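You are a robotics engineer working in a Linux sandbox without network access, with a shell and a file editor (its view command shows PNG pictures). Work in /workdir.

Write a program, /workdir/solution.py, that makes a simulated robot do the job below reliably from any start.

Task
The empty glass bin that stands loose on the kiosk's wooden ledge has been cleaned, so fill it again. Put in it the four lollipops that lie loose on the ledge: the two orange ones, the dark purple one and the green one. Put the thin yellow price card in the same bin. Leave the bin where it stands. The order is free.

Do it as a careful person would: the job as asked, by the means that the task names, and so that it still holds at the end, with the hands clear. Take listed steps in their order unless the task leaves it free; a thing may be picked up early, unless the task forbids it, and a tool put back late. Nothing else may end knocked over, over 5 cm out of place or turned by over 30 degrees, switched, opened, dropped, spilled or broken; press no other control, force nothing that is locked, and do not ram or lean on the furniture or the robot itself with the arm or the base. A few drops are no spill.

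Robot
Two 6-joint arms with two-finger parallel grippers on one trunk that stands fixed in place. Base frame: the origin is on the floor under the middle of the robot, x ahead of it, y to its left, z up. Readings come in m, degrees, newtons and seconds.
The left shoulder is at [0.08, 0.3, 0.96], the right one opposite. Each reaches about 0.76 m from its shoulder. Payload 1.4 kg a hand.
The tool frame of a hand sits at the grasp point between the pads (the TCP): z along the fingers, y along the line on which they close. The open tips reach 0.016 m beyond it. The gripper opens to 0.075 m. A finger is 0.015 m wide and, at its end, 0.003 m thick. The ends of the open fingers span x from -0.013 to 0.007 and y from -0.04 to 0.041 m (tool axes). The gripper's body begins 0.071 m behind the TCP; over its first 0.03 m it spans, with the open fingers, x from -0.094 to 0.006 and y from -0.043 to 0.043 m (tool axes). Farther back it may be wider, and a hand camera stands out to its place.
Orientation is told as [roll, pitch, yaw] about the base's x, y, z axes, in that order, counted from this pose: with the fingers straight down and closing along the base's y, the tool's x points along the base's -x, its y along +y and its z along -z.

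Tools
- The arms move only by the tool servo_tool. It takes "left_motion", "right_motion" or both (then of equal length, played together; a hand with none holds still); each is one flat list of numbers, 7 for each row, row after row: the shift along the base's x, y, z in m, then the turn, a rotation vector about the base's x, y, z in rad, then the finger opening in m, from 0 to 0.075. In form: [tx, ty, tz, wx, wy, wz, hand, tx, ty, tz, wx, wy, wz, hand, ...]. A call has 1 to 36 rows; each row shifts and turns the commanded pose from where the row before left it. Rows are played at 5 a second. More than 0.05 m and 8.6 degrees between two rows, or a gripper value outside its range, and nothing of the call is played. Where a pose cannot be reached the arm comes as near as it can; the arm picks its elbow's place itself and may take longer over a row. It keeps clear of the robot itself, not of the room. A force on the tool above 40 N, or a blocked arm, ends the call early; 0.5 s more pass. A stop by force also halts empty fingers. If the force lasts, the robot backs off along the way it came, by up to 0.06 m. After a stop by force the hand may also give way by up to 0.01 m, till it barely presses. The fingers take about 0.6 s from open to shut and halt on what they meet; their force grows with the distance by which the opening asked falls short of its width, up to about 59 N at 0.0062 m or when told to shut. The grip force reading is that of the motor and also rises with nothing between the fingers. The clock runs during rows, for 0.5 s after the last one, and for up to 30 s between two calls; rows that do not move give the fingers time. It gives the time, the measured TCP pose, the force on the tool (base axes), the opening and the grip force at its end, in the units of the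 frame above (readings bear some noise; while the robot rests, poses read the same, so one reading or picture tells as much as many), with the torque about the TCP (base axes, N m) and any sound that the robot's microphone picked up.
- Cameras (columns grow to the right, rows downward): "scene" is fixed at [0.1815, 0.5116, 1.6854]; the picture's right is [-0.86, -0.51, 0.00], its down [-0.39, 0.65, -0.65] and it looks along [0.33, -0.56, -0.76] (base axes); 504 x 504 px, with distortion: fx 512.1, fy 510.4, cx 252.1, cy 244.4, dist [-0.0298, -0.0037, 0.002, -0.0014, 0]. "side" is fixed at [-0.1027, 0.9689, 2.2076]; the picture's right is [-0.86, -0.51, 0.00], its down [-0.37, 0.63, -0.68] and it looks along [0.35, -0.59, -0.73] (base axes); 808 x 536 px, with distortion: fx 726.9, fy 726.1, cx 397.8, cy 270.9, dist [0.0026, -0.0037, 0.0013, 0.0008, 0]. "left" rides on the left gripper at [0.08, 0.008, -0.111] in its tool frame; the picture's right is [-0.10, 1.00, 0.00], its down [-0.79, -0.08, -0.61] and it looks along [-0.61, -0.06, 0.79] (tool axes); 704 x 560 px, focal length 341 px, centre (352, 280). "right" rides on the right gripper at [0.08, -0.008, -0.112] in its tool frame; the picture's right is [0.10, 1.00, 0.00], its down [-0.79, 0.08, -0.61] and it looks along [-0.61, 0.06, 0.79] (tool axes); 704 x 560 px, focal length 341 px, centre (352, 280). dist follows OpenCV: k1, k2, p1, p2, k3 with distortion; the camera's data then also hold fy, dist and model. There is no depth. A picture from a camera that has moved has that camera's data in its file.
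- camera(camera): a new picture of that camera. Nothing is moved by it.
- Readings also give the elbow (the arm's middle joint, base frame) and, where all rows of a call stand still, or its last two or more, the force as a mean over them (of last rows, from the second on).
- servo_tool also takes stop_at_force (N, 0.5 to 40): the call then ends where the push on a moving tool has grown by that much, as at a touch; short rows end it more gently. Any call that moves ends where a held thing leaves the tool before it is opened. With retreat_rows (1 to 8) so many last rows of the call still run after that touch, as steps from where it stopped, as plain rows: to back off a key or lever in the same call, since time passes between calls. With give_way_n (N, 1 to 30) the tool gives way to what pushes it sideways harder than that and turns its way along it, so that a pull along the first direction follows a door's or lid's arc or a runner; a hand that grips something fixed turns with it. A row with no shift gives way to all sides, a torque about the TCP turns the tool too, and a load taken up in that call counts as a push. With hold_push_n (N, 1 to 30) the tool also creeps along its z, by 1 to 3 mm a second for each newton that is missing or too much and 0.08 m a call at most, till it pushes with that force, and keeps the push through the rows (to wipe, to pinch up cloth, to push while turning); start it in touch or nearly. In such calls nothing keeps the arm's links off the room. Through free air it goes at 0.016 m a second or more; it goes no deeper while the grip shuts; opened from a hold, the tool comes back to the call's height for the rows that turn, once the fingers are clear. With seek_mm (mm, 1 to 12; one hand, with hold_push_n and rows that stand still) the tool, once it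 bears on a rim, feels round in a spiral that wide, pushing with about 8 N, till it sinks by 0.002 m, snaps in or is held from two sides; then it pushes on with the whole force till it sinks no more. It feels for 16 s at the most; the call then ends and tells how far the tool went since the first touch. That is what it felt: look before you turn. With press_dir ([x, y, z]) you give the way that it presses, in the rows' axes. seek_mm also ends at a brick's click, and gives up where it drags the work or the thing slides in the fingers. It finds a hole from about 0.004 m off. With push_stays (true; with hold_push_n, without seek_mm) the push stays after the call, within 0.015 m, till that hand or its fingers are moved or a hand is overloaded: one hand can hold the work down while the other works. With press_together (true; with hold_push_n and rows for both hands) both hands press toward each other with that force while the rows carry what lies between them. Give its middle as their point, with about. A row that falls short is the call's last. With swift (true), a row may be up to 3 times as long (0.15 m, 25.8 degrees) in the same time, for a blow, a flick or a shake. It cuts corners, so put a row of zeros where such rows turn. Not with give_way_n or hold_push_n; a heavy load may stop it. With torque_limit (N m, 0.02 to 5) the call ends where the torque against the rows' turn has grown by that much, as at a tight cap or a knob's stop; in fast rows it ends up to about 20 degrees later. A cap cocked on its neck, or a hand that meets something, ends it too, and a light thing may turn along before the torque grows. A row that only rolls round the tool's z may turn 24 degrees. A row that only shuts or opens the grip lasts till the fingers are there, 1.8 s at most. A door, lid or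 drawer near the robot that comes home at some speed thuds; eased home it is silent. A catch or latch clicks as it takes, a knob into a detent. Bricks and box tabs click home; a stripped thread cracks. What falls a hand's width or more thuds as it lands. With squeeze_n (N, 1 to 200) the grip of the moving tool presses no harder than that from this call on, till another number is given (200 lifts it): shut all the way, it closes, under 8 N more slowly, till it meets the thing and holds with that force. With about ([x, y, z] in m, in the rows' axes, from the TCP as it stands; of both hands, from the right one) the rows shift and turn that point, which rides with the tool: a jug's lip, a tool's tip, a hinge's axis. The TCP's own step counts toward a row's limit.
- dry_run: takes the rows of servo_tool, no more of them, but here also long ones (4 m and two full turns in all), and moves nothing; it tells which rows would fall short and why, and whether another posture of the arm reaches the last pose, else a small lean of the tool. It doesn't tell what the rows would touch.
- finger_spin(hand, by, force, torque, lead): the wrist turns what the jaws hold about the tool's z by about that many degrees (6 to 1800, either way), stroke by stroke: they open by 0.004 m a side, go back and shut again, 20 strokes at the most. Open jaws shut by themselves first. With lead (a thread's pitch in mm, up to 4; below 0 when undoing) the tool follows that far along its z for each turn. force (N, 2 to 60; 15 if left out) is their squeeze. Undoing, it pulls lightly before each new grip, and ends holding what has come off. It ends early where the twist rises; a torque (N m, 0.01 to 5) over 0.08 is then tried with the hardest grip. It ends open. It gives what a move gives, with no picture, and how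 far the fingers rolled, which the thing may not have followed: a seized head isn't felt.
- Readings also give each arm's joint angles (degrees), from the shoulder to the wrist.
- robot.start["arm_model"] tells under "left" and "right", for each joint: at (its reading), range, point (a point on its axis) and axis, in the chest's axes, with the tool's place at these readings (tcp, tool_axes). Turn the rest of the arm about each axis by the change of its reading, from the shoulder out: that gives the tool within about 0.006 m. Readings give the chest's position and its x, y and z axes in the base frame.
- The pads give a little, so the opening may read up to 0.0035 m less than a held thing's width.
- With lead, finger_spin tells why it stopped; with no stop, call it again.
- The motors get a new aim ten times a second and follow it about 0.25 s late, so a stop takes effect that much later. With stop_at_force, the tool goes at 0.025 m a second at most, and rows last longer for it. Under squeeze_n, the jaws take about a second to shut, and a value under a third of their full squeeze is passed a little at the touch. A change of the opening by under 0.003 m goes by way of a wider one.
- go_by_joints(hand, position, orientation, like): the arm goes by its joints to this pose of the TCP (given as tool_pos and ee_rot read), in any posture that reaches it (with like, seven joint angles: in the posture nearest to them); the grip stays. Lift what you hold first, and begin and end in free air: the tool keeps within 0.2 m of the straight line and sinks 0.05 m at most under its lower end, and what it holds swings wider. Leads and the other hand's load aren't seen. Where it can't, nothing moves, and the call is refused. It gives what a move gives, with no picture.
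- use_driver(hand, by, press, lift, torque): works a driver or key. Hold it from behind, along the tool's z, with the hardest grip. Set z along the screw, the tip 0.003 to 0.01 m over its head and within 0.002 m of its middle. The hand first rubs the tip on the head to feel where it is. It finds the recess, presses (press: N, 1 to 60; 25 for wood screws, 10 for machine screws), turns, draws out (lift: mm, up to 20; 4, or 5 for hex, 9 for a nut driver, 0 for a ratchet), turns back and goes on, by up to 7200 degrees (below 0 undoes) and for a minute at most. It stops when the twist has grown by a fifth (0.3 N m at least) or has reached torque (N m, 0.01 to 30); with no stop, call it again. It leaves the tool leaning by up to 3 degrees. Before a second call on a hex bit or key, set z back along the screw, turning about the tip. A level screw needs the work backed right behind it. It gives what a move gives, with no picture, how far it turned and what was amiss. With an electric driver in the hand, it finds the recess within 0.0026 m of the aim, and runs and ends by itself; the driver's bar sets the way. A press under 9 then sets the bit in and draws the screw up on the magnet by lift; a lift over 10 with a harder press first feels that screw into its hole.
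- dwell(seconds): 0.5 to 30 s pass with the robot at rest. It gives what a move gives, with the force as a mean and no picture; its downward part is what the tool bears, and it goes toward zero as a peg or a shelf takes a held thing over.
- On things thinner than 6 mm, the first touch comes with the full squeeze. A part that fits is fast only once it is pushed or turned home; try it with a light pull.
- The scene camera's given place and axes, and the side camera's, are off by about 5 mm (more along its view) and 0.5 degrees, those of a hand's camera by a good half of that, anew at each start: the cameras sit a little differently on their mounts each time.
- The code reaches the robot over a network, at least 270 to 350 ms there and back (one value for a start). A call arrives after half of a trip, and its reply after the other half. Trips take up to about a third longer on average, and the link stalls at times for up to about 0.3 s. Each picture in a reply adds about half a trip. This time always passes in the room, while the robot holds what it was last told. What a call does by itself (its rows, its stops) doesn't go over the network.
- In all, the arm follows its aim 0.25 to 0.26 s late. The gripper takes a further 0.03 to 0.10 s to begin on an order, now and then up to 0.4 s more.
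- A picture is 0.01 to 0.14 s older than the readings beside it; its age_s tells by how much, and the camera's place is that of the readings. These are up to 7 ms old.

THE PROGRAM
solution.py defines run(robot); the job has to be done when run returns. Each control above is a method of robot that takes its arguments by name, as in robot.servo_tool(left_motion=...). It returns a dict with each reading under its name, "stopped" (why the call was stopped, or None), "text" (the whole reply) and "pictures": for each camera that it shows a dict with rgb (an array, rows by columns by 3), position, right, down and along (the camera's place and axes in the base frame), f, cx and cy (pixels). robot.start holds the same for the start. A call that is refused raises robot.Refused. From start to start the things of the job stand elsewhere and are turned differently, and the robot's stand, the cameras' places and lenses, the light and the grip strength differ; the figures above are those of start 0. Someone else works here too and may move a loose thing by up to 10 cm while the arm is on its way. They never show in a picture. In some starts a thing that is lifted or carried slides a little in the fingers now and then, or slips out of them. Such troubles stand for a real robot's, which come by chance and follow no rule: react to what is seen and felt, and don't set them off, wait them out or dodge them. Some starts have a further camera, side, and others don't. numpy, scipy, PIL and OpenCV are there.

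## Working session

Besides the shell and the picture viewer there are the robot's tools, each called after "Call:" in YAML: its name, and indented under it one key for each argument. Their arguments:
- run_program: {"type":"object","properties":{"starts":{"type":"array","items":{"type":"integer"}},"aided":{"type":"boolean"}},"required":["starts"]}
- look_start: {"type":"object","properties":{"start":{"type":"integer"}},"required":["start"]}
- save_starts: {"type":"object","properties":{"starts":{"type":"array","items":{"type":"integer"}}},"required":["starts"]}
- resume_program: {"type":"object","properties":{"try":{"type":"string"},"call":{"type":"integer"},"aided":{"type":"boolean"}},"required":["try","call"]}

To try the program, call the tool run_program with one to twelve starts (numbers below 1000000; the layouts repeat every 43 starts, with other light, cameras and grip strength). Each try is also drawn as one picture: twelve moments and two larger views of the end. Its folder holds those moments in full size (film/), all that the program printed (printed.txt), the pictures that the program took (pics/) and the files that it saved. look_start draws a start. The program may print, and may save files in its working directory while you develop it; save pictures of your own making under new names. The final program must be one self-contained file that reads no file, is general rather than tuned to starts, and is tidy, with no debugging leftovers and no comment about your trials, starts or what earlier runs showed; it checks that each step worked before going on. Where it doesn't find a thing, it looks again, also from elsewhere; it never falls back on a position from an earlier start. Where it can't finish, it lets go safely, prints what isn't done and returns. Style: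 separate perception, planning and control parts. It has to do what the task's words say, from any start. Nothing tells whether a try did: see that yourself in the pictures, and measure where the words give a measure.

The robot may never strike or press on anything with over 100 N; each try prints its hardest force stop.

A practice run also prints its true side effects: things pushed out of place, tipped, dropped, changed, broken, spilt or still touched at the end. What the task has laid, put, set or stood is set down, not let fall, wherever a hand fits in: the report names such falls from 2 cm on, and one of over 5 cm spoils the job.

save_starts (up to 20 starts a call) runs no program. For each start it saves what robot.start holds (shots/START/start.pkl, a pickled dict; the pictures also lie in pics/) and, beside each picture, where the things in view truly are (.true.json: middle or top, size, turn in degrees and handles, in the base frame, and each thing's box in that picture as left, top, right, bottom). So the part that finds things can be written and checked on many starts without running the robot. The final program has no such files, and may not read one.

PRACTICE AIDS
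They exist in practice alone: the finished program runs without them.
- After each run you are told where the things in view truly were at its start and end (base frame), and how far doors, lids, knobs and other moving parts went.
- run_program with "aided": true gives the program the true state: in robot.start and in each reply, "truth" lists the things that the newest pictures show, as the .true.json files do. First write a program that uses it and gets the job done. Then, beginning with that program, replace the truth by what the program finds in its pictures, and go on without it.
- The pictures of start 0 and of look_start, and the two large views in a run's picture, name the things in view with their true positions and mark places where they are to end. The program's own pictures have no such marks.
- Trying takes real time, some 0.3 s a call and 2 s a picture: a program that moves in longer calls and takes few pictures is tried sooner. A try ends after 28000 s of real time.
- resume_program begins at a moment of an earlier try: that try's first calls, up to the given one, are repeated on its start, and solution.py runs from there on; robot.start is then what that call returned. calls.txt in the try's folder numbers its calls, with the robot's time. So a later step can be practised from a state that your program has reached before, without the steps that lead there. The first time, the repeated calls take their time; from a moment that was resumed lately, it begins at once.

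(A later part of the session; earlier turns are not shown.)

```bash
cd /workdir; mkdir -p dev v; cat > dev/summ.py <<'E'
import pickle,json,glob,sys
import numpy as np
for s in range(60):
    try: d=pickle.load(open(f'shots/{s}/start.pkl','rb'))
    except Exception as e: continue
    T={}
    names=[]
    for c in ['scene','side','left','right']:
        try: t=json.load(open(f'shots/{s}/pics/000_{c}.true.json'))['things']
        except: continue
        for x in t:
            k=(x['name'],tuple(x.get('centre',x.get('top'))))
            T[k]=x
    print(s,list(d['pictures']),d['pictures']['scene']['position'],d['pictures']['scene']['rgb'].shape, d['left_tool_pos'],d['right_tool_pos'],d['chest position'])
    for (n,c),x in sorted(T.items()):
        if 'lolli' in n or 'card' in n or 'bin' in n: print('    ',n,c,x.get('size'),x.get('yaw'),x.get('tilt'),'box' in x)
    print('      others:',sorted(set(n for n,c in T if not('lolli' in n or 'card' in n or 'bin' in n))))
E
python dev/summ.py | head -200
```

```text
0 ['scene', 'right', 'left', 'side'] [0.1815 0.5116 1.6854] (504, 504, 3) [0.3969, 0.3029, 0.8849] [0.3937, -0.2984, 0.8844] [0.0, 0.0001, 0.9601]
     $ 250 glass bin (0.565, -0.035, 0.934) [0.11, 0.15] -90.0 None False
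     dotted lollipop (0.668, 0.135, 0.939) [0.1, 0.029, 0.029] -60.0 9 False
     lollipop (0.565, 0.098, 0.939) [0.1, 0.029, 0.029] -30.0 8 False
     lollipop (0.584, 0.141, 0.939) [0.1, 0.029, 0.029] -15.0 8 False
     lollipop (0.658, -0.175, 0.939) [0.1, 0.029, 0.029] -93.0 8 False
     price card (0.545, -0.235, 0.931) [0.1, 0.07, 0.001] -90.0 0 False
      others: ['blue wafer carton', 'brass door key', 'chocolate wafer', 'delivery note', 'key fob', 'mobile phone', 'steel door key', 'taped note', 'wrapped mint']
1 ['scene', 'right', 'left', 'side'] [0.1554 0.3879 1.7558] (504, 504, 3) [0.3971, 0.2976, 0.8859] [0.3971, -0.3007, 0.8851] [-0.0, -0.0001, 0.96]
     $ 250 glass bin (0.568, 0.011, 0.934) [0.11, 0.15] 90.0 None False
     dotted lollipop (0.676, 0.144, 0.939) [0.1, 0.029, 0.029] -80.0 8 False
     lollipop (0.565, 0.148, 0.939) [0.1, 0.029, 0.029] -30.0 8 False
     lollipop (0.584, 0.191, 0.939) [0.1, 0.029, 0.029] -15.0 8 False
     lollipop (0.621, -0.156, 0.939) [0.1, 0.029, 0.029] -104.0 8 False
     price card (0.545, -0.185, 0.931) [0.1, 0.07, 0.001] -90.0 0 True
      others: ['blue wafer carton', 'brass door key', 'chocolate wafer', 'delivery note', 'key fob', 'mobile phone', 'sealed wafer carton', 'steel door key', 'taped note']
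2 ['scene', 'right', 'left', 'side'] [0.0115 0.898  1.7572] (504, 504, 3) [0.3074, 0.2979, 0.8855] [0.3084, -0.3009, 0.8853] [-0.0, 0.0001, 0.96]
     dotted lollipop (0.605, 0.135, 0.938) [0.1, 0.029, 0.029] -2.0 10 False
     lollipop (0.515, 0.148, 0.939) [0.1, 0.029, 0.029] -30.0 8 False
     lollipop (0.534, 0.191, 0.939) [0.1, 0.029, 0.029] -15.0 8 False
     lollipop (0.566, -0.184, 0.939) [0.1, 0.029, 0.029] -74.0 8 False
     price card (0.482, -0.181, 0.931) [0.1, 0.07, 0.001] -98.0 0 True
      others: ['blue wafer carton', 'brass door key', 'chocolate wafer', 'delivery note', 'key fob', 'mobile phone', 'sealed wafer carton', 'steel door key', 'taped note']
3 ['scene', 'right', 'left', 'side'] [0.3128 0.5846 1.6679] (504, 504, 3) [0.3981, 0.2992, 0.8862] [0.3967, -0.3029, 0.8852] [0.0002, -0.0, 0.9601]
     $ 250 glass bin (0.565, 0.015, 0.934) [0.11, 0.15] -90.0 None False
     dotted lollipop (0.661, 0.2, 0.938) [0.1, 0.029, 0.029] 0.0 11 False
     lollipop (0.565, 0.148, 0.939) [0.1, 0.029, 0.029] -30.0 8 False
     lollipop (0.584, 0.191, 0.939) [0.1, 0.029, 0.029] -15.0 8 False
     lollipop (0.627, -0.098, 0.939) [0.1, 0.029, 0.029] -17.0 8 True
     price card (0.583, -0.199, 0.931) [0.1, 0.07, 0.001] -178.0 0 True
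      others: ['blue wafer carton', 'brass door key', 'chocolate wafer', 'delivery note', 'key fob', 'sealed wafer carton', 'steel door key', 'taped note']
4 ['scene', 'right', 'left', 'side'] [0.2056 0.546  1.6987] (504, 504, 3) [0.3066, 0.2976, 0.8857] [0.3069, -0.3002, 0.8847] [0.0001, -0.0, 0.9599]
     $ 250 glass bin (0.537, -0.047, 0.934) [0.11, 0.15] -72.0 None False
     dotted lollipop (0.627, 0.135, 0.939) [0.1, 0.029, 0.029] -95.0 8 False
     lollipop (0.515, 0.098, 0.939) [0.1, 0.029, 0.029] -30.0 8 False
     lollipop (0.534, 0.141, 0.939) [0.1, 0.029, 0.029] -15.0 8 False
     lollipop (0.578, -0.183, 0.939) [0.1, 0.029, 0.029] 140.0 8 False
     price card (0.495, -0.235, 0.931) [0.1, 0.07, 0.001] -90.0 0 True
      others: ['blue wafer carton', 'brass door key', 'chocolate wafer', 'delivery note', 'key fob', 'mobile phone', 'steel door key', 'taped note']
5 ['scene', 'right', 'left', 'side'] [0.3252 0.6432 1.6068] (504, 504, 3) [0.399, 0.3009, 0.887] [0.3978, -0.3013, 0.8856] [-0.0001, 0.0001, 0.9598]
     $ 250 glass bin (0.588, 0.003, 0.934) [0.11, 0.15] -5.0 None False
     dotted lollipop (0.659, 0.209, 0.938) [0.1, 0.029, 0.029] -17.0 10 False
     lollipop (0.565, 0.148, 0.939) [0.1, 0.029, 0.029] -30.0 8 False
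     lollipop (0.584, 0.191, 0.939) [0.1, 0.029, 0.029] -15.0 8 False
     lollipop (0.611, -0.191, 0.939) [0.1, 0.029, 0.029] -79.0 8 True
     price card (0.545, -0.185, 0.931) [0.1, 0.07, 0.001] -90.0 0 True
      others: ['blue wafer carton', 'brass door key', 'chocolate wafer', 'delivery note', 'key fob', 'mobile phone', 'sealed wafer carton', 'steel door key', 'taped note']
6 ['scene', 'right', 'left', 'side'] [0.0201 0.5705 2.026 ] (504, 504, 3) [0.3974, 0.3028, 0.8863] [0.3969, -0.2998, 0.8852] [-0.0001, 0.0001, 0.9599]
     $ 250 glass bin (0.626, 0.034, 0.934) [0.11, 0.15] 91.0 None False
     dotted lollipop (0.661, 0.2, 0.938) [0.1, 0.029, 0.029] 0.0 11 False
     lollipop (0.556, -0.084, 0.939) [0.1, 0.029, 0.029] -16.0 8 False
     lollipop (0.565, 0.148, 0.939) [0.1, 0.029, 0.029] -30.0 8 False
     lollipop (0.584, 0.191, 0.939) [0.1, 0.029, 0.029] -15.0 8 False
     price card (0.545, -0.185, 0.931) [0.1, 0.07, 0.001] -90.0 0 True
      others: ['blue wafer carton', 'brass door key', 'chocolate wafer', 'delivery note', 'key fob', 'mobile phone', 'steel door key', 'taped note']
7 ['scene', 'right', 'left', 'side'] [ 0.0795 -0.5792  2.0847] (504, 504, 3) [0.306, 0.298, 0.885] [0.3051, -0.3004, 0.8844] [-0.0002, 0.0, 0.96]
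     $ 250 glass bin (0.515, 0.065, 0.934) [0.11, 0.15] -90.0 None False
     dotted lollipop (0.608, 0.187, 0.938) [0.1, 0.029, 0.029] -30.0 10 False
     lollipop (0.515, 0.198, 0.939) [0.1, 0.029, 0.029] -30.0 8 False
     lollipop (0.534, 0.241, 0.939) [0.1, 0.029, 0.029] -15.0 8 False
     lollipop (0.573, -0.073, 0.939) [0.1, 0.029, 0.029] 108.0 8 False
     price card (0.498, -0.121, 0.931) [0.1, 0.07, 0.001] 90.0 0 True
      others: ['blue wafer carton', 'brass door key', 'chocolate wafer', 'delivery note', 'key fob', 'sealed wafer carton', 'steel door key', 'taped note', 'wrapped toffee']
8 ['scene', 'right', 'left', 'side'] [ 0.4155 -0.4935  1.7819] (504, 504, 3) [0.3993, 0.299, 0.8852] [0.3965, -0.3024, 0.8843] [-0.0001, -0.0001, 0.9599]
     $ 250 glass bin (0.634, -0.002, 0.934) [0.11, 0.15] 72.0 None False
     dotted lollipop (0.683, 0.232, 0.939) [0.1, 0.029, 0.029] 16.0 8 False
     lollipop (0.615, 0.148, 0.939) [0.1, 0.029, 0.029] -30.0 8 False
     lollipop (0.634, 0.191, 0.939) [0.1, 0.029, 0.029] -15.0 8 False
     lollipop (0.685, -0.19, 0.939) [0.1, 0.029, 0.029] -74.0 8 False
     price card (0.592, -0.166, 0.931) [0.1, 0.07, 0.001] 86.0 0 True
      others: ['blue wafer carton', 'brass door key', 'chocolate wafer', 'delivery note', 'key fob', 'sealed wafer carton', 'steel door key', 'taped note']
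9 ['scene', 'right', 'left', 'side'] [0.4001 0.6969 1.5501] (504, 504, 3) [0.3937, 0.2997, 0.8878] [0.3979, -0.3009, 0.8854] [0.0, 0.0001, 0.9599]
     $ 250 glass bin (0.58, 0.013, 0.934) [0.11, 0.15] -105.0 None False
     dotted lollipop (0.661, 0.2, 0.938) [0.1, 0.029, 0.029] 0.0 11 False
     lollipop (0.565, 0.148, 0.939) [0.1, 0.029, 0.029] -30.0 8 False
     lollipop (0.584, 0.191, 0.939) [0.1, 0.029, 0.029] -15.0 8 False
     lollipop (0.667, -0.132, 0.939) [0.1, 0.029, 0.029] -88.0 8 False
     price card (0.581, -0.191, 0.931) [0.1, 0.07, 0.001] 164.0 0 True
      others: ['blue wafer carton', 'brass door key', 'chocolate wafer', 'delivery note', 'key fob', 'mobile phone', 'sealed wafer carton', 'steel door key', 'taped note']
10 ['scene', 'right', 'left', 'side'] [0.2692 0.4542 1.764 ] (504, 504, 3) [0.3978, 0.2997, 0.8855] [0.3982, -0.3004, 0.8852] [0.0001, 0.0, 0.9601]
     $ 250 glass bin (0.56, 0.019, 0.934) [0.11, 0.15] 90.0 None False
     dotted lollipop (0.661, 0.2, 0.938) [0.1, 0.029, 0.029] 0.0 11 False
     lollipop (0.565, 0.148, 0.939) [0.1, 0.029, 0.029] -30.0 8 False
     lollipop (0.584, 0.191, 0.939) [0.1, 0.029, 0.029] -15.0 8 False
     lollipop (0.588, -0.214, 0.939) [0.1, 0.029, 0.029] 172.0 8 False
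     price card (0.535, -0.121, 0.931) [0.1, 0.07, 0.001] -77.0 0 True
      others: ['blue wafer carton', 'brass door key', 'chocolate wafer', 'delivery note', 'key fob', 'sealed wafer carton', 'steel door key', 'taped note']
11 ['scene', 'right', 'left', 'side'] [0.1956 0.5188 1.6798] (504, 504, 3) [0.3983, 0.2999, 0.8864] [0.3987, -0.298, 0.8858] [0.0002, 0.0, 0.9601]
     $ 250 glass bin (0.568, -0.007, 0.934) [0.11, 0.15] 87.0 None False
     dotted lollipop (0.662, 0.175, 0.938) [0.1, 0.029, 0.029] -25.0 10 False
     lollipop (0.565, 0.148, 0.939) [0.1, 0.029, 0.029] -30.0 8 False
     lollipop (0.584, 0.191, 0.939) [0.1, 0.029, 0.029] -15.0 8 False
     lollipop (0.636, -0.141, 0.939) [0.1, 0.029, 0.029] -11.0 8 False
     price card (0.545, -0.185, 0.931) [0.1, 0.07, 0.001] -90.0 0 True
      others: ['blue wafer carton', 'brass door key', 'chocolate wafer', 'delivery note', 'key fob', 'mobile phone', 'sealed wafer carton', 'steel door key', 'taped note']
12 ['scene', 'right', 'left', 'side'] [ 0.2421 -0.4898  1.7284] (504, 504, 3) [0.3929, 0.2992, 0.8907] [0.3967, -0.3014, 0.8843] [0.0, 0.0, 0.9599]
     $ 250 glass bin (0.615, 0.065, 0.934) [0.11, 0.15] -90.0 None False
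     dotted lollipop (0.726, 0.221, 0.939) [0.1, 0.029, 0.029] 96.0 8 False
     lollipop (0.615, 0.198, 0.939) [0.1, 0.029, 0.029] -30.0 8 False
     lollipop (0.626, -0.04, 0.939) [0.1, 0.029, 0.029] 160.0 8 True
     lollipop (0.634, 0.241, 0.939) [0.1, 0.029, 0.029] -15.0 8 False
     price card (0.612, -0.146, 0.931) [0.1, 0.07, 0.001] 11.0 0 True
      others: ['blue wafer carton', 'brass door key', 'chocolate wafer', 'delivery note', 'key fob', 'sealed wafer carton', 'steel door key', 'taped note', 'wrapped toffee']
13 ['scene', 'right', 'left', 'side'] [ 0.4032 -0.6508  1.6172] (504, 504, 3) [0.399, 0.3035, 0.8857] [0.3968, -0.3007, 0.885] [0.0001, 0.0002, 0.9598]
     $ 250 glass bin (0.565, 0.015, 0.934) [0.11, 0.15] -90.0 None False
     dotted lollipop (0.661, 0.2, 0.938) [0.1, 0.029, 0.029] 0.0 11 False
     lollipop (0.565, 0.148, 0.939) [0.1, 0.029, 0.029] -30.0 8 False
     lollipop (0.584, 0.191, 0.939) [0.1, 0.029, 0.029] -15.0 8 False
     lollipop (0.613, -0.093, 0.939) [0.1, 0.029, 0.029] -16.0 8 True
     price card (0.545, -0.185, 0.931) [0.1, 0.07, 0.001] -90.0 0 True
      others: ['blue wafer carton', 'brass door key', 'chocolate wafer', 'delivery note', 'key fob', 'mobile phone', 'sealed wafer carton', 'steel door key', 'taped note']
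14 ['scene', 'right', 'left', 'side'] [0.0797 0.3219 1.7952] (504, 504, 3) [0.3056, 0.3011, 0.8853] [0.3069, -0.2981, 0.8844] [-0.0001, -0.0, 0.96]
     $ 250 glass bin (0.515, 0.015, 0.934) [0.11, 0.15] -90.0 None False
     dotted lollipop (0.611, 0.2, 0.938) [0.1, 0.029, 0.029] 0.0 11 False
     lollipop (0.515, 0.148, 0.939) [0.1, 0.029, 0.029] -30.0 8 False
     lollipop (0.534, 0.191, 0.939) [0.1, 0.029, 0.029] -15.0 8 False
     lollipop (0.581, -0.141, 0.939) [0.1, 0.029, 0.029] -80.0 8 False
     price card (0.495, -0.185, 0.931) [0.1, 0.07, 0.001] -90.0 0 True
      others: ['blue wafer carton', 'brass door key', 'chocolate wafer', 'delivery note', 'key fob', 'sealed wafer carton', 'steel door key', 'taped note']
15 ['scene', 'right', 'left', 'side'] [ 0.282  -0.4759  1.7517] (504, 504, 3) [0.3948, 0.3015, 0.8884] [0.3985, -0.2985, 0.8858] [0.0001, -0.0, 0.96]
     $ 250 glass bin (0.565, 0.015, 0.934) [0.11, 0.15] -90.0 None False
     dotted lollipop (0.661, 0.2, 0.938) [0.1, 0.029, 0.029] 0.0 11 False
     lollipop (0.565, 0.148, 0.939) [0.1, 0.029, 0.029] -30.0 8 False
     lollipop (0.584, 0.191, 0.939) [0.1, 0.029, 0.029] -15.0 8 False
     lollipop (0.639, -0.159, 0.939) [0.1, 0.029, 0.029] -65.0 8 False
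     price card (0.537, -0.142, 0.931) [0.1, 0.07, 0.001] 100.0 0 True
      others: ['blue wafer carton', 'brass door key', 'chocolate wafer', 'delivery note', 'key fob', 'sealed wafer carton', 'steel door key', 'taped note']
16 ['scene', 'right', 'left', 'side'] [0.4251 0.5087 1.7593] (504, 504, 3) [0.3975, 0.2998, 0.886] [0.3984, -0.3008, 0.8853] [0.0002, -0.0, 0.9599]
     $ 250 glass bin (0.61, 0.022, 0.934) [0.11, 0.15] 87.0 None False
     dotted lollipop (0.656, 0.251, 0.939) [0.1, 0.029, 0.029] 8.0 10 False
     lollipop (0.565, 0.148, 0.939) [0.1, 0.029, 0.029] -30.0 8 False
     lollipop (0.584, 0.191, 0.939) [0.1, 0.029, 0.029] -15.0 8 False
     lollipop (0.611, -0.181, 0.939) [0.1, 0.029, 0.029] -82.0 8 False
     price card (0.545, -0.185, 0.931) [0.1, 0.07, 0.001] -90.0 0 True
      others: ['blue wafer carton', 'brass door key', 'chocolate wafer', 'delivery note', 'key fob', 'mobile phone', 'sealed wafer carton', 'steel door key', 'taped note']
17 ['scene', 'right', 'left', 'side'] [0.1394 0.3587 1.7642] (504, 504, 3) [0.3976, 0.3001, 0.8869] [0.3987, -0.3009, 0.8853] [-0.0, -0.0001, 0.9599]
     $ 250 glass bin (0.582, -0.004, 0.934) [0.11, 0.15] 80.0 None False
     dotted lollipop (0.661, 0.2, 0.938) [0.1, 0.029, 0.029] 0.0 11 False
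     lollipop (0.565, 0.148, 0.939) [0.1, 0.029, 0.029] -30.0 8 False
     lollipop (0.584, 0.191, 0.939) [0.1, 0.029, 0.029] -15.0 8 False
     lollipop (0.618, -0.183, 0.939) [0.1, 0.029, 0.029] -104.0 8 True
     price card (0.542, -0.16, 0.931) [0.1, 0.07, 0.001] -86.0 0 True
      others: ['blue wafer carton', 'brass door key', 'chocolate wafer', 'delivery note', 'key fob', 'mobile phone', 'sealed wafer carton', 'steel door key', 'taped note']
18 ['scene', 'right', 'left', 'side'] [0.263  0.58   1.6568] (504, 504, 3) [0.3968, 0.3021, 0.887] [0.3982, -0.301, 0.8855] [0.0, -0.0, 0.96]
     $ 250 glass bin (0.565, 0.015, 0.934) [0.11, 0.15] -90.0 None False
     dotted lollipop (0.668, 0.127, 0.939) [0.1, 0.029, 0.029] -75.0 8 False
     lollipop (0.565, 0.148, 0.939) [0.1, 0.029, 0.029] -30.0 8 False
     lollipop (0.584, 0.191, 0.939) [0.1, 0.029, 0.029] -15.0 8 False
     lollipop (0.661, -0.164, 0.939) [0.1, 0.029, 0.029] -94.0 8 False
     price card (0.537, -0.168, 0.931) [0.1, 0.07, 0.001] 102.0 0 True
      others: ['blue wafer carton', 'brass door key', 'chocolate wafer', 'delivery note', 'key fob', 'mobile phone', 'sealed wafer carton', 'steel door key', 'taped note']
19 ['scene', 'right', 'left', 'side'] [0.2257 0.4503 1.7515] (504, 504, 3) [0.3979, 0.3003, 0.8888] [0.4002, -0.3028, 0.8886] [0.0001, -0.0001, 0.9599]
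     $ 250 glass bin (0.594, 0.013, 0.934) [0.11, 0.15] -93.0 None False
     dotted lollipop (0.66, 0.141, 0.938) [0.1, 0.029, 0.029] -35.0 10 False
     lollipop (0.565, 0.148, 0.939) [0.1, 0.029, 0.029] -30.0 8 False
     lollipop (0.584, 0.191, 0.939) [0.1, 0.029, 0.029] -15.0 8 False
     lollipop (0.634, -0.162, 0.939) [0.1, 0.029, 0.029] 149.0 8 False
     price card (0.545, -0.185, 0.931) [0.1, 0.07, 0.001] -90.0 0 True
      others: ['blue wafer carton', 'brass door key', 'chocolate wafer', 'delivery note', 'key fob', 'mobile phone', 'sealed wafer carton', 'steel door key', 'taped note']
20 ['scene', 'right', 'left', 'side'] [0.0917 0.6157 2.0647] (504, 504, 3) [0.3052, 0.2999, 0.8842] [0.306, -0.2986, 0.8844] [0.0001, -0.0002, 0.9602]
     $ 250 glass bin (0.533, -0.056, 0.934) [0.11, 0.15] -85.0 None False
     dotted lollipop (0.609, 0.1, 0.938) [0.1, 0.029, 0.029] 8.0 10 False
     lollipop (0.515, 0.098, 0.939) [0.1, 0.029, 0.029] -30.0 8 False
     lollipop (0.534, 0.141, 0.939) [0.1, 0.029, 0.029] -15.0 8 False
     lollipop (0.577, -0.195, 0.939) [0.1, 0.029, 0.029] -120.0 8 False
     price card (0.495, -0.235, 0.931) [0.1, 0.07, 0.001] -90.0 0 True
      others: ['blue wafer carton', 'brass door key', 'chocolate wafer', 'delivery note', 'key fob', 'mobile phone', 'steel door key', 'taped note']
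21 ['scene', 'right', 'left', 'side'] [ 0.2377 -0.5727  1.6476] (504, 504, 3) [0.3976, 0.2974, 0.8868] [0.3984, -0.2993, 0.8858] [-0.0001, -0.0001, 0.96]
     $ 250 glass bin (0.594, 0.003, 0.934) [0.11, 0.15] 84.0 None False
     dotted lollipop (0.661, 0.2, 0.938) [0.1, 0.029, 0.029] 0.0 11 False
     lollipop (0.565, 0.148, 0.939) [0.1, 0.029, 0.029] -30.0 8 False
     lollipop (0.584, 0.191, 0.939) [0.1, 0.029, 0.029] -15.0 8 False
     lollipop (0.61, -0.152, 0.939) [0.1, 0.029, 0.029] -90.0 8 False
     price card (0.528, -0.133, 0.931) [0.1, 0.07, 0.001] 95.0 0 True
      others: ['blue wafer carton', 'brass door key', 'chocolate wafer', 'delivery note', 'key fob', 'sealed wafer carton', 'steel door key', 'taped note']
22 ['scene', 'right', 'left', 'side'] [ 0.4166 -0.5719  1.7184] (504, 504, 3) [0.396, 0.3015, 0.8872] [0.3981, -0.3002, 0.8841] [-0.0001, 0.0001, 0.96]
     $ 250 glass bin (0.641, 0.045, 0.934) [0.11, 0.15] 176.0 None False
     dotted lollipop (0.708, 0.211, 0.939) [0.1, 0.029, 0.029] 43.0 9 False
     lollipop (0.615, 0.198, 0.939) [0.1, 0.029, 0.029] -30.0 8 False
     lollipop (0.634, 0.241, 0.939) [0.1, 0.029, 0.029] -15.0 8 False
     lollipop (0.643, -0.068, 0.939) [0.1, 0.029, 0.029] -2.0 8 False
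     price card (0.624, -0.138, 0.931) [0.1, 0.07, 0.001] 178.0 0 False
      others: ['blue wafer carton', 'brass door key', 'chocolate wafer', 'delivery note', 'key fob', 'sealed wafer carton', 'steel door key', 'taped note', 'wrapped toffee']
23 ['scene', 'right', 'left', 'side'] [ 0.2829 -0.6946  1.5742] (504, 504, 3) [0.3966, 0.3001, 0.886] [0.3058, -0.3002, 0.8845] [-0.0001, 0.0, 0.9599]
     $ 250 glass bin (0.593, 0.076, 0.934) [0.11, 0.15] 94.0 None False
     dotted lollipop (0.656, 0.291, 0.939) [0.1, 0.029, 0.029] 22.0 9 False
     lollipop (0.565, 0.198, 0.939) [0.1, 0.029, 0.029] -30.0 8 False
     lollipop (0.584, 0.241, 0.939) [0.1, 0.029, 0.029] -15.0 8 False
     lollipop (0.641, -0.098, 0.939) [0.1, 0.029, 0.029] 86.0 8 False
     price card (0.545, -0.135, 0.931) [0.1, 0.07, 0.001] -90.0 0 True
      others: ['brass door key', 'chocolate wafer', 'delivery note', 'key fob', 'mobile phone', 'sealed wafer carton', 'steel door key', 'taped note']
24 ['scene', 'right', 'left', 'side'] [ 0.1811 -0.4937  1.7408] (504, 504, 3) [0.3077, 0.3027, 0.8855] [0.3078, -0.3017, 0.8847] [0.0, 0.0001, 0.96]
     $ 250 glass bin (0.515, -0.035, 0.934) [0.11, 0.15] -90.0 None False
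     dotted lollipop (0.611, 0.15, 0.938) [0.1, 0.029, 0.029] 0.0 11 False
     lollipop (0.515, 0.098, 0.939) [0.1, 0.029, 0.029] -30.0 8 False
     lollipop (0.534, 0.141, 0.939) [0.1, 0.029, 0.029] -15.0 8 False
     lollipop (0.573, -0.162, 0.939) [0.1, 0.029, 0.029] -100.0 8 False
     price card (0.495, -0.235, 0.931) [0.1, 0.07, 0.001] -90.0 0 True
      others: ['blue wafer carton', 'brass door key', 'chocolate wafer', 'delivery note', 'key fob', 'mobile phone', 'steel door key', 'taped note']
25 ['scene', 'right', 'left', 'side'] [0.1294 0.7921 1.8993] (504, 504, 3) [0.3971, 0.2994, 0.885] [0.3991, -0.3002, 0.8844] [-0.0, -0.0, 0.9601]Traceback (most recent call last):
  File "/workdir/dev/summ.py", line 16, in <module>
    if 'lolli' in n or 'card' in n or 'bin' in n: print('    ',n,c,x.get('size'),x.get('yaw'),x.get('tilt'),'box' in x)
                                                  ~~~~~^^^^^^^^^^^^^^^^^^^^^^^^^^^^^^^^^^^^^^^^^^^^^^^^^^^^^^^^^^^^^^^^
BrokenPipeError: [Errno 32] Broken pipe
```

```bash
cd /workdir; cat > dev/summ2.py <<'E'
import pickle,json,glob,sys
import numpy as np
for s in range(60):
    try: d=pickle.load(open(f'shots/{s}/start.pkl','rb'))
    except Exception as e: continue
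    T={}
    for c in ['scene','side','left','right']:
        try: t=json.load(open(f'shots/{s}/pics/000_{c}.true.json'))['things']
        except: continue
        for x in t:
            k=(x['name'],tuple(x.get('centre',x.get('top'))))
            T[k]=x
    L=sorted([(c,x['yaw']) for (n,c),x in T.items() if n=='lollipop'],key=lambda a:a[0][1])
    o=np.array(L[1][0][:2])-[0.565,0.148]
    def f(c,y): return '(%.3f %6.3f %4d)'%(c[0]-o[0],c[1]-o[1],y)
    g=lambda nm:[f(c,x['yaw']) for (n,c),x in T.items() if nm in n]
    print(s,'side' in d['pictures'],o.round(2),'bin',*g('bin'),'card',*g('card'),'pur',f(*L[0]),'grn',*g('dotted'),'cart',*g('blue wafer'), 'ph' if g('phone') else '')
E
python dev/summ2.py
python - <<'E'
import pickle,cv2,numpy as np
ims=[]
for s in range(12):
    d=pickle.load(open(f'/workdir/shots/{s}/start.pkl','rb'))
    ims.append(d['pictures']['scene']['rgb'])
m=np.vstack([np.hstack(ims[i*4:i*4+4]) for i in range(3)])
cv2.imwrite('/workdir/v/a.png',m[...,::-1])
E
```

```text
0 True [ 0.   -0.05] bin (0.565  0.015  -90) card (0.545 -0.185  -90) pur (0.658 -0.125  -93) grn (0.668  0.185  -60) cart (0.590 -0.289  -94) ph
1 True [0. 0.] bin (0.568  0.011   90) card (0.545 -0.185  -90) pur (0.621 -0.156 -104) grn (0.676  0.144  -80) cart (0.590 -0.289  -94) ph
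2 True [-0.05  0.  ] bin card (0.532 -0.181  -98) pur (0.616 -0.184  -74) grn (0.655  0.135   -2) cart (0.590 -0.289  -94) ph
3 True [0. 0.] bin (0.565  0.015  -90) card (0.583 -0.199 -178) pur (0.627 -0.098  -17) grn (0.661  0.200    0) cart (0.590 -0.289  -94) 
4 True [-0.05 -0.05] bin (0.587  0.003  -72) card (0.545 -0.185  -90) pur (0.628 -0.133  140) grn (0.677  0.185  -95) cart (0.590 -0.289  -94) ph
5 True [0. 0.] bin (0.588  0.003   -5) card (0.545 -0.185  -90) pur (0.611 -0.191  -79) grn (0.659  0.209  -17) cart (0.590 -0.289  -94) ph
6 True [0. 0.] bin (0.626  0.034   91) card (0.545 -0.185  -90) pur (0.556 -0.084  -16) grn (0.661  0.200    0) cart (0.590 -0.289  -94) ph
7 True [-0.05  0.05] bin (0.565  0.015  -90) card (0.548 -0.171   90) pur (0.623 -0.123  108) grn (0.658  0.137  -30) cart (0.590 -0.289  -94) 
8 True [0.05 0.  ] bin (0.584 -0.002   72) card (0.542 -0.166   86) pur (0.635 -0.190  -74) grn (0.633  0.232   16) cart (0.590 -0.289  -94) 
9 True [0. 0.] bin (0.580  0.013 -105) card (0.581 -0.191  164) pur (0.667 -0.132  -88) grn (0.661  0.200    0) cart (0.590 -0.289  -94) ph
10 True [0. 0.] bin (0.560  0.019   90) card (0.535 -0.121  -77) pur (0.588 -0.214  172) grn (0.661  0.200    0) cart (0.590 -0.289  -94) 
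11 True [0. 0.] bin (0.568 -0.007   87) card (0.545 -0.185  -90) pur (0.636 -0.141  -11) grn (0.662  0.175  -25) cart (0.590 -0.289  -94) ph
12 True [0.05 0.05] bin (0.565  0.015  -90) card (0.562 -0.196   11) pur (0.576 -0.090  160) grn (0.676  0.171   96) cart (0.590 -0.289  -94) 
13 True [0. 0.] bin (0.565  0.015  -90) card (0.545 -0.185  -90) pur (0.613 -0.093  -16) grn (0.661  0.200    0) cart (0.590 -0.289  -94) ph
14 True [-0.05  0.  ] bin (0.565  0.015  -90) card (0.545 -0.185  -90) pur (0.631 -0.141  -80) grn (0.661  0.200    0) cart (0.590 -0.289  -94) 
15 True [0. 0.] bin (0.565  0.015  -90) card (0.537 -0.142  100) pur (0.639 -0.159  -65) grn (0.661  0.200    0) cart (0.590 -0.289  -94) 
16 True [0. 0.] bin (0.610  0.022   87) card (0.545 -0.185  -90) pur (0.611 -0.181  -82) grn (0.656  0.251    8) cart (0.590 -0.289  -94) ph
17 True [0. 0.] bin (0.582 -0.004   80) card (0.542 -0.160  -86) pur (0.618 -0.183 -104) grn (0.661  0.200    0) cart (0.590 -0.289  -94) ph
18 True [0. 0.] bin (0.565  0.015  -90) card (0.537 -0.168  102) pur (0.661 -0.164  -94) grn (0.668  0.127  -75) cart (0.590 -0.289  -94) ph
19 True [0. 0.] bin (0.594  0.013  -93) card (0.545 -0.185  -90) pur (0.634 -0.162  149) grn (0.660  0.141  -35) cart (0.590 -0.289  -94) ph
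20 True [-0.05 -0.05] bin (0.583 -0.006  -85) card (0.545 -0.185  -90) pur (0.627 -0.145 -120) grn (0.659  0.150    8) cart (0.590 -0.289  -94) ph
21 True [0. 0.] bin (0.594  0.003   84) card (0.528 -0.133   95) pur (0.610 -0.152  -90) grn (0.661  0.200    0) cart (0.590 -0.289  -94) 
22 True [0.05 0.05] bin (0.591 -0.005  176) card (0.574 -0.188  178) pur (0.593 -0.118   -2) grn (0.658  0.161   43) cart (0.590 -0.289  -94) 
23 True [0.   0.05] bin (0.593  0.026   94) card (0.545 -0.185  -90) pur (0.641 -0.148   86) grn (0.656  0.241   22) cart ph
24 True [-0.05 -0.05] bin (0.565  0.015  -90) card (0.545 -0.185  -90) pur (0.623 -0.112 -100) grn (0.661  0.200    0) cart (0.590 -0.289  -94) ph
25 True [ 0.05 -0.05] bin (0.563  0.032   91) card (0.545 -0.185  -90) pur (0.587 -0.111  173) grn (0.654  0.209   -3) cart (0.590 -0.289  -94) ph
26 True [0.05 0.05] bin (0.565  0.015  -90) card (0.540 -0.175  -96) pur (0.607 -0.087   13) grn (0.672  0.097  -69) cart (0.590 -0.289  -94) 
27 True [-0.05  0.  ] bin (0.571  0.026  -83) card (0.545 -0.185  -90) pur (0.644 -0.160  -94) grn (0.661  0.200    0) cart (0.590 -0.289  -94) ph
28 True [ 0.05 -0.05] bin (0.604 -0.004   89) card (0.536 -0.166   83) pur (0.626 -0.134  -84) grn (0.660  0.196   -9) cart (0.590 -0.289  -94) ph
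29 True [0. 0.] bin (0.563  0.002  -99) card (0.533 -0.163 -102) pur (0.640 -0.127  -41) grn (0.661  0.200    0) cart (0.590 -0.289  -94) 
30 True [-0.05 -0.05] bin (0.565  0.015  -90) card (0.545 -0.185  -90) pur (0.639 -0.149 -131) grn (0.661  0.200    0) cart (0.590 -0.289  -94) ph
31 True [0.05 0.  ] bin (0.578  0.008  -93) card (0.548 -0.177 -178) pur (0.591 -0.096   18) grn (0.657  0.147   12) cart (0.590 -0.289  -94) 
32 True [-0.05  0.  ] bin (0.570  0.020   89) card (0.545 -0.185  -90) pur (0.627 -0.174  107) grn (0.669  0.178   94) cart (0.590 -0.289  -94) 
33 True [0.   0.05] bin (0.579  0.016    1) card (0.545 -0.185  -90) pur (0.647 -0.153   73) grn (0.654  0.202    2) cart ph
34 True [ 0.05 -0.05] bin (0.592 -0.017  -97) card (0.545 -0.185  -90) pur (0.610 -0.152  -90) grn (0.661  0.200    0) cart (0.590 -0.289  -94) ph
35 True [0. 0.] bin (0.584 -0.019   -6) card (0.545 -0.185  -90) pur (0.628 -0.166  116) grn (0.655  0.222   28) cart (0.590 -0.289  -94) ph
36 True [0. 0.] bin (0.584  0.008  103) card (0.545 -0.185  -90) pur (0.606 -0.111    9) grn (0.661  0.200    0) cart (0.590 -0.289  -94) ph
37 True [-0.05 -0.05] bin (0.574  0.005  175) card (0.545 -0.185  -90) pur (0.612 -0.145   74) grn (0.657  0.151  -12) cart (0.590 -0.289  -94) ph
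38 True [0. 0.] bin (0.565  0.015  -90) card (0.535 -0.168 -108) pur (0.631 -0.177  120) grn (0.661  0.200    0) cart (0.590 -0.289  -94) ph
39 True [ 0.   -0.05] bin (0.558  0.008  -10) card (0.545 -0.185  -90) pur (0.645 -0.190 -103) grn (0.674  0.172  -83) cart (0.590 -0.289  -94) ph
40 True [-0.05  0.  ] bin (0.577  0.011   82) card (0.545 -0.185  -90) pur (0.650 -0.180  108) grn (0.674  0.151  -76) cart (0.590 -0.289  -94) 
41 True [-0.05 -0.05] bin (0.566  0.010 -100) card (0.545 -0.185  -90) pur (0.668 -0.165   85) grn (0.661  0.200    0) cart (0.590 -0.289  -94) ph
42 True [-0.05  0.  ] bin (0.591  0.006  -86) card (0.545 -0.185  -90) pur (0.645 -0.119  123) grn (0.672  0.193   68) cart (0.590 -0.289  -94) 
43 True [ 0.   -0.05] bin (0.565  0.015  -90) card (0.545 -0.185  -90) pur (0.658 -0.125  -93) grn (0.668  0.185  -60) cart (0.590 -0.289  -94) ph
44 True [0. 0.] bin (0.568  0.011   90) card (0.545 -0.185  -90) pur (0.621 -0.156 -104) grn (0.676  0.144  -80) cart (0.590 -0.289  -94) 
45 True [-0.05  0.  ] bin (0.565  0.015  -90) card (0.532 -0.181  -98) pur (0.616 -0.184  -74) grn (0.655  0.135   -2) cart (0.590 -0.289  -94) 
46 True [0. 0.] bin (0.565  0.015  -90) card (0.583 -0.199 -178) pur (0.627 -0.098  -17) grn (0.661  0.200    0) cart (0.590 -0.289  -94) 
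47 True [-0.05 -0.05] bin card (0.545 -0.185  -90) pur (0.628 -0.133  140) grn (0.677  0.185  -95) cart (0.590 -0.289  -94) ph
48 True [0. 0.] bin (0.588  0.003   -5) card (0.545 -0.185  -90) pur (0.611 -0.191  -79) grn (0.659  0.209  -17) cart (0.590 -0.289  -94) ph
49 True [0. 0.] bin (0.626  0.034   91) card (0.545 -0.185  -90) pur (0.556 -0.084  -16) grn (0.661  0.200    0) cart (0.590 -0.289  -94) 
50 True [-0.05  0.05] bin (0.565  0.015  -90) card (0.548 -0.171   90) pur (0.623 -0.123  108) grn (0.658  0.137  -30) cart (0.590 -0.289  -94) 
51 True [0.05 0.  ] bin (0.584 -0.002   72) card (0.542 -0.166   86) pur (0.635 -0.190  -74) grn (0.633  0.232   16) cart (0.590 -0.289  -94) 
52 True [0. 0.] bin (0.580  0.013 -105) card (0.581 -0.191  164) pur (0.667 -0.132  -88) grn (0.661  0.200    0) cart (0.590 -0.289  -94) ph
53 True [0. 0.] bin card (0.535 -0.121  -77) pur (0.588 -0.214  172) grn (0.661  0.200    0) cart (0.590 -0.289  -94) ph
54 True [0. 0.] bin (0.568 -0.007   87) card (0.545 -0.185  -90) pur (0.636 -0.141  -11) grn (0.662  0.175  -25) cart (0.590 -0.289  -94) ph
55 True [0.05 0.05] bin (0.565  0.015  -90) card (0.562 -0.196   11) pur (0.576 -0.090  160) grn (0.676  0.171   96) cart (0.590 -0.289  -94) 
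56 True [0. 0.] bin (0.565  0.015  -90) card (0.545 -0.185  -90) pur (0.613 -0.093  -16) grn (0.661  0.200    0) cart (0.590 -0.289  -94) ph
57 True [-0.05  0.  ] bin (0.565  0.015  -90) card (0.545 -0.185  -90) pur (0.631 -0.141  -80) grn (0.661  0.200    0) cart (0.590 -0.289  -94) 
58 True [0. 0.] bin (0.565  0.015  -90) card (0.537 -0.142  100) pur (0.639 -0.159  -65) grn (0.661  0.200    0) cart (0.590 -0.289  -94) 
59 True [0. 0.] bin (0.610  0.022   87) card (0.545 -0.185  -90) pur (0.611 -0.181  -82) grn (0.656  0.251    8) cart (0.590 -0.289  -94) ph
```

View /workdir/v/a.png

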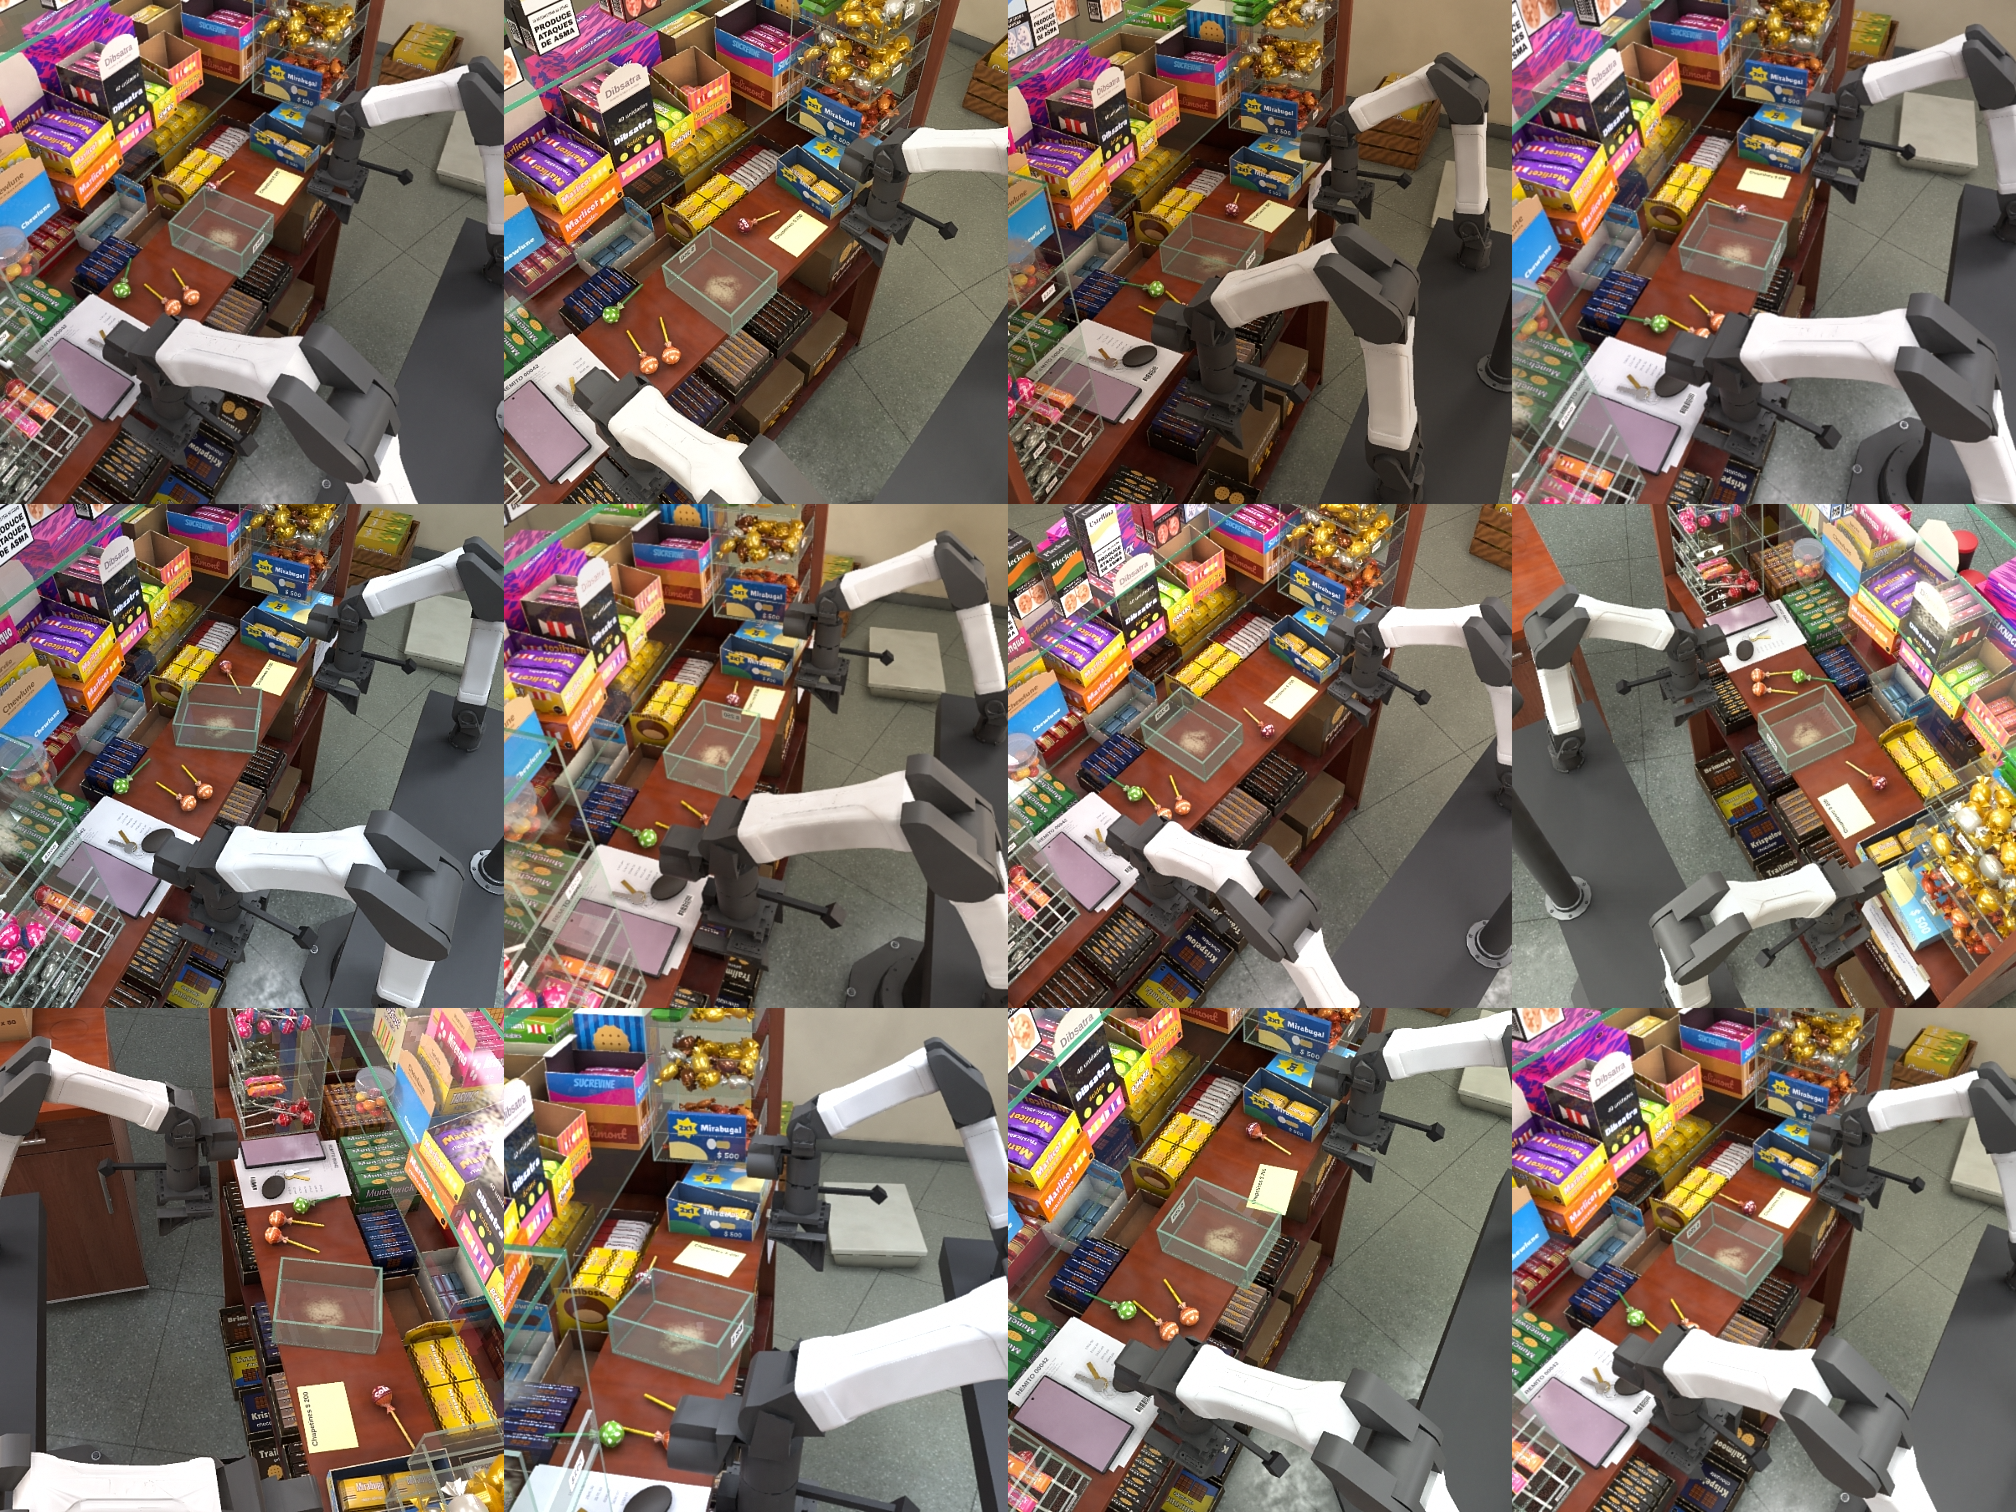

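```bash
cd /workdir; cat > dev/u.py <<'E'
import pickle,json,cv2,numpy as np
def load(s): return pickle.load(open(f'/workdir/shots/{s}/start.pkl','rb'))
def truth(s):
    T={}
    for c in ['scene','side','left','right']:
        try: t=json.load(open(f'/workdir/shots/{s}/pics/000_{c}.true.json'))['things']
        except: continue
        for x in t:
            T[(x['name'],tuple(x.get('centre',x.get('top'))))]=x
    return list(T.values())
def project(p,P):
    P=np.asarray(P,float)
    d=P-np.asarray(p['position'])
    z=d@np.asarray(p['along']); x=d@np.asarray(p['right'])/z; y=d@np.asarray(p['down'])/z
    if p.get('dist') is not None:
        k1,k2,p1,p2,k3=p['dist']; r2=x*x+y*y
        k=1+k1*r2+k2*r2*r2+k3*r2**3
        x,y=x*k+2*p1*x*y+p2*(r2+2*x*x), y*k+p1*(r2+2*y*y)+2*p2*x*y
    return np.stack([p['cx']+p['f']*x,p['cy']+p.get('fy',p['f'])*y],-1)
def top(p,z=0.93,x0=0.42,x1=0.82,y0=-0.42,y1=0.42,res=0.001):
    X,Y=np.meshgrid(np.arange(x1,x0,-res),np.arange(y1,y0,-res),indexing='ij')
    uv=project(p,np.stack([X,Y,np.full_like(X,z)],-1)).astype(np.float32)
    return cv2.remap(p['rgb'],uv[...,0],uv[...,1],cv2.INTER_CUBIC)
def save(n,im): cv2.imwrite('/workdir/v/'+n,np.ascontiguousarray(im[...,::-1]))
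E
cd dev; python - <<'E'
from u import *
ims=[]
for s in [1,8,10,21,7,22]:
    d=load(s); t=top(d['pictures']['scene'])
    for x in [0.45,0.5,0.55,0.7,0.75]:
        cv2.line(t,(0,int((0.82-x)*1000)),(30,int((0.82-x)*1000)),(0,255,255),1)
    ims.append(t)
save('a.png',np.vstack([np.hstack(ims[i*2:i*2+2]) for i in range(3)]))
E
```

```text
(no output)
```

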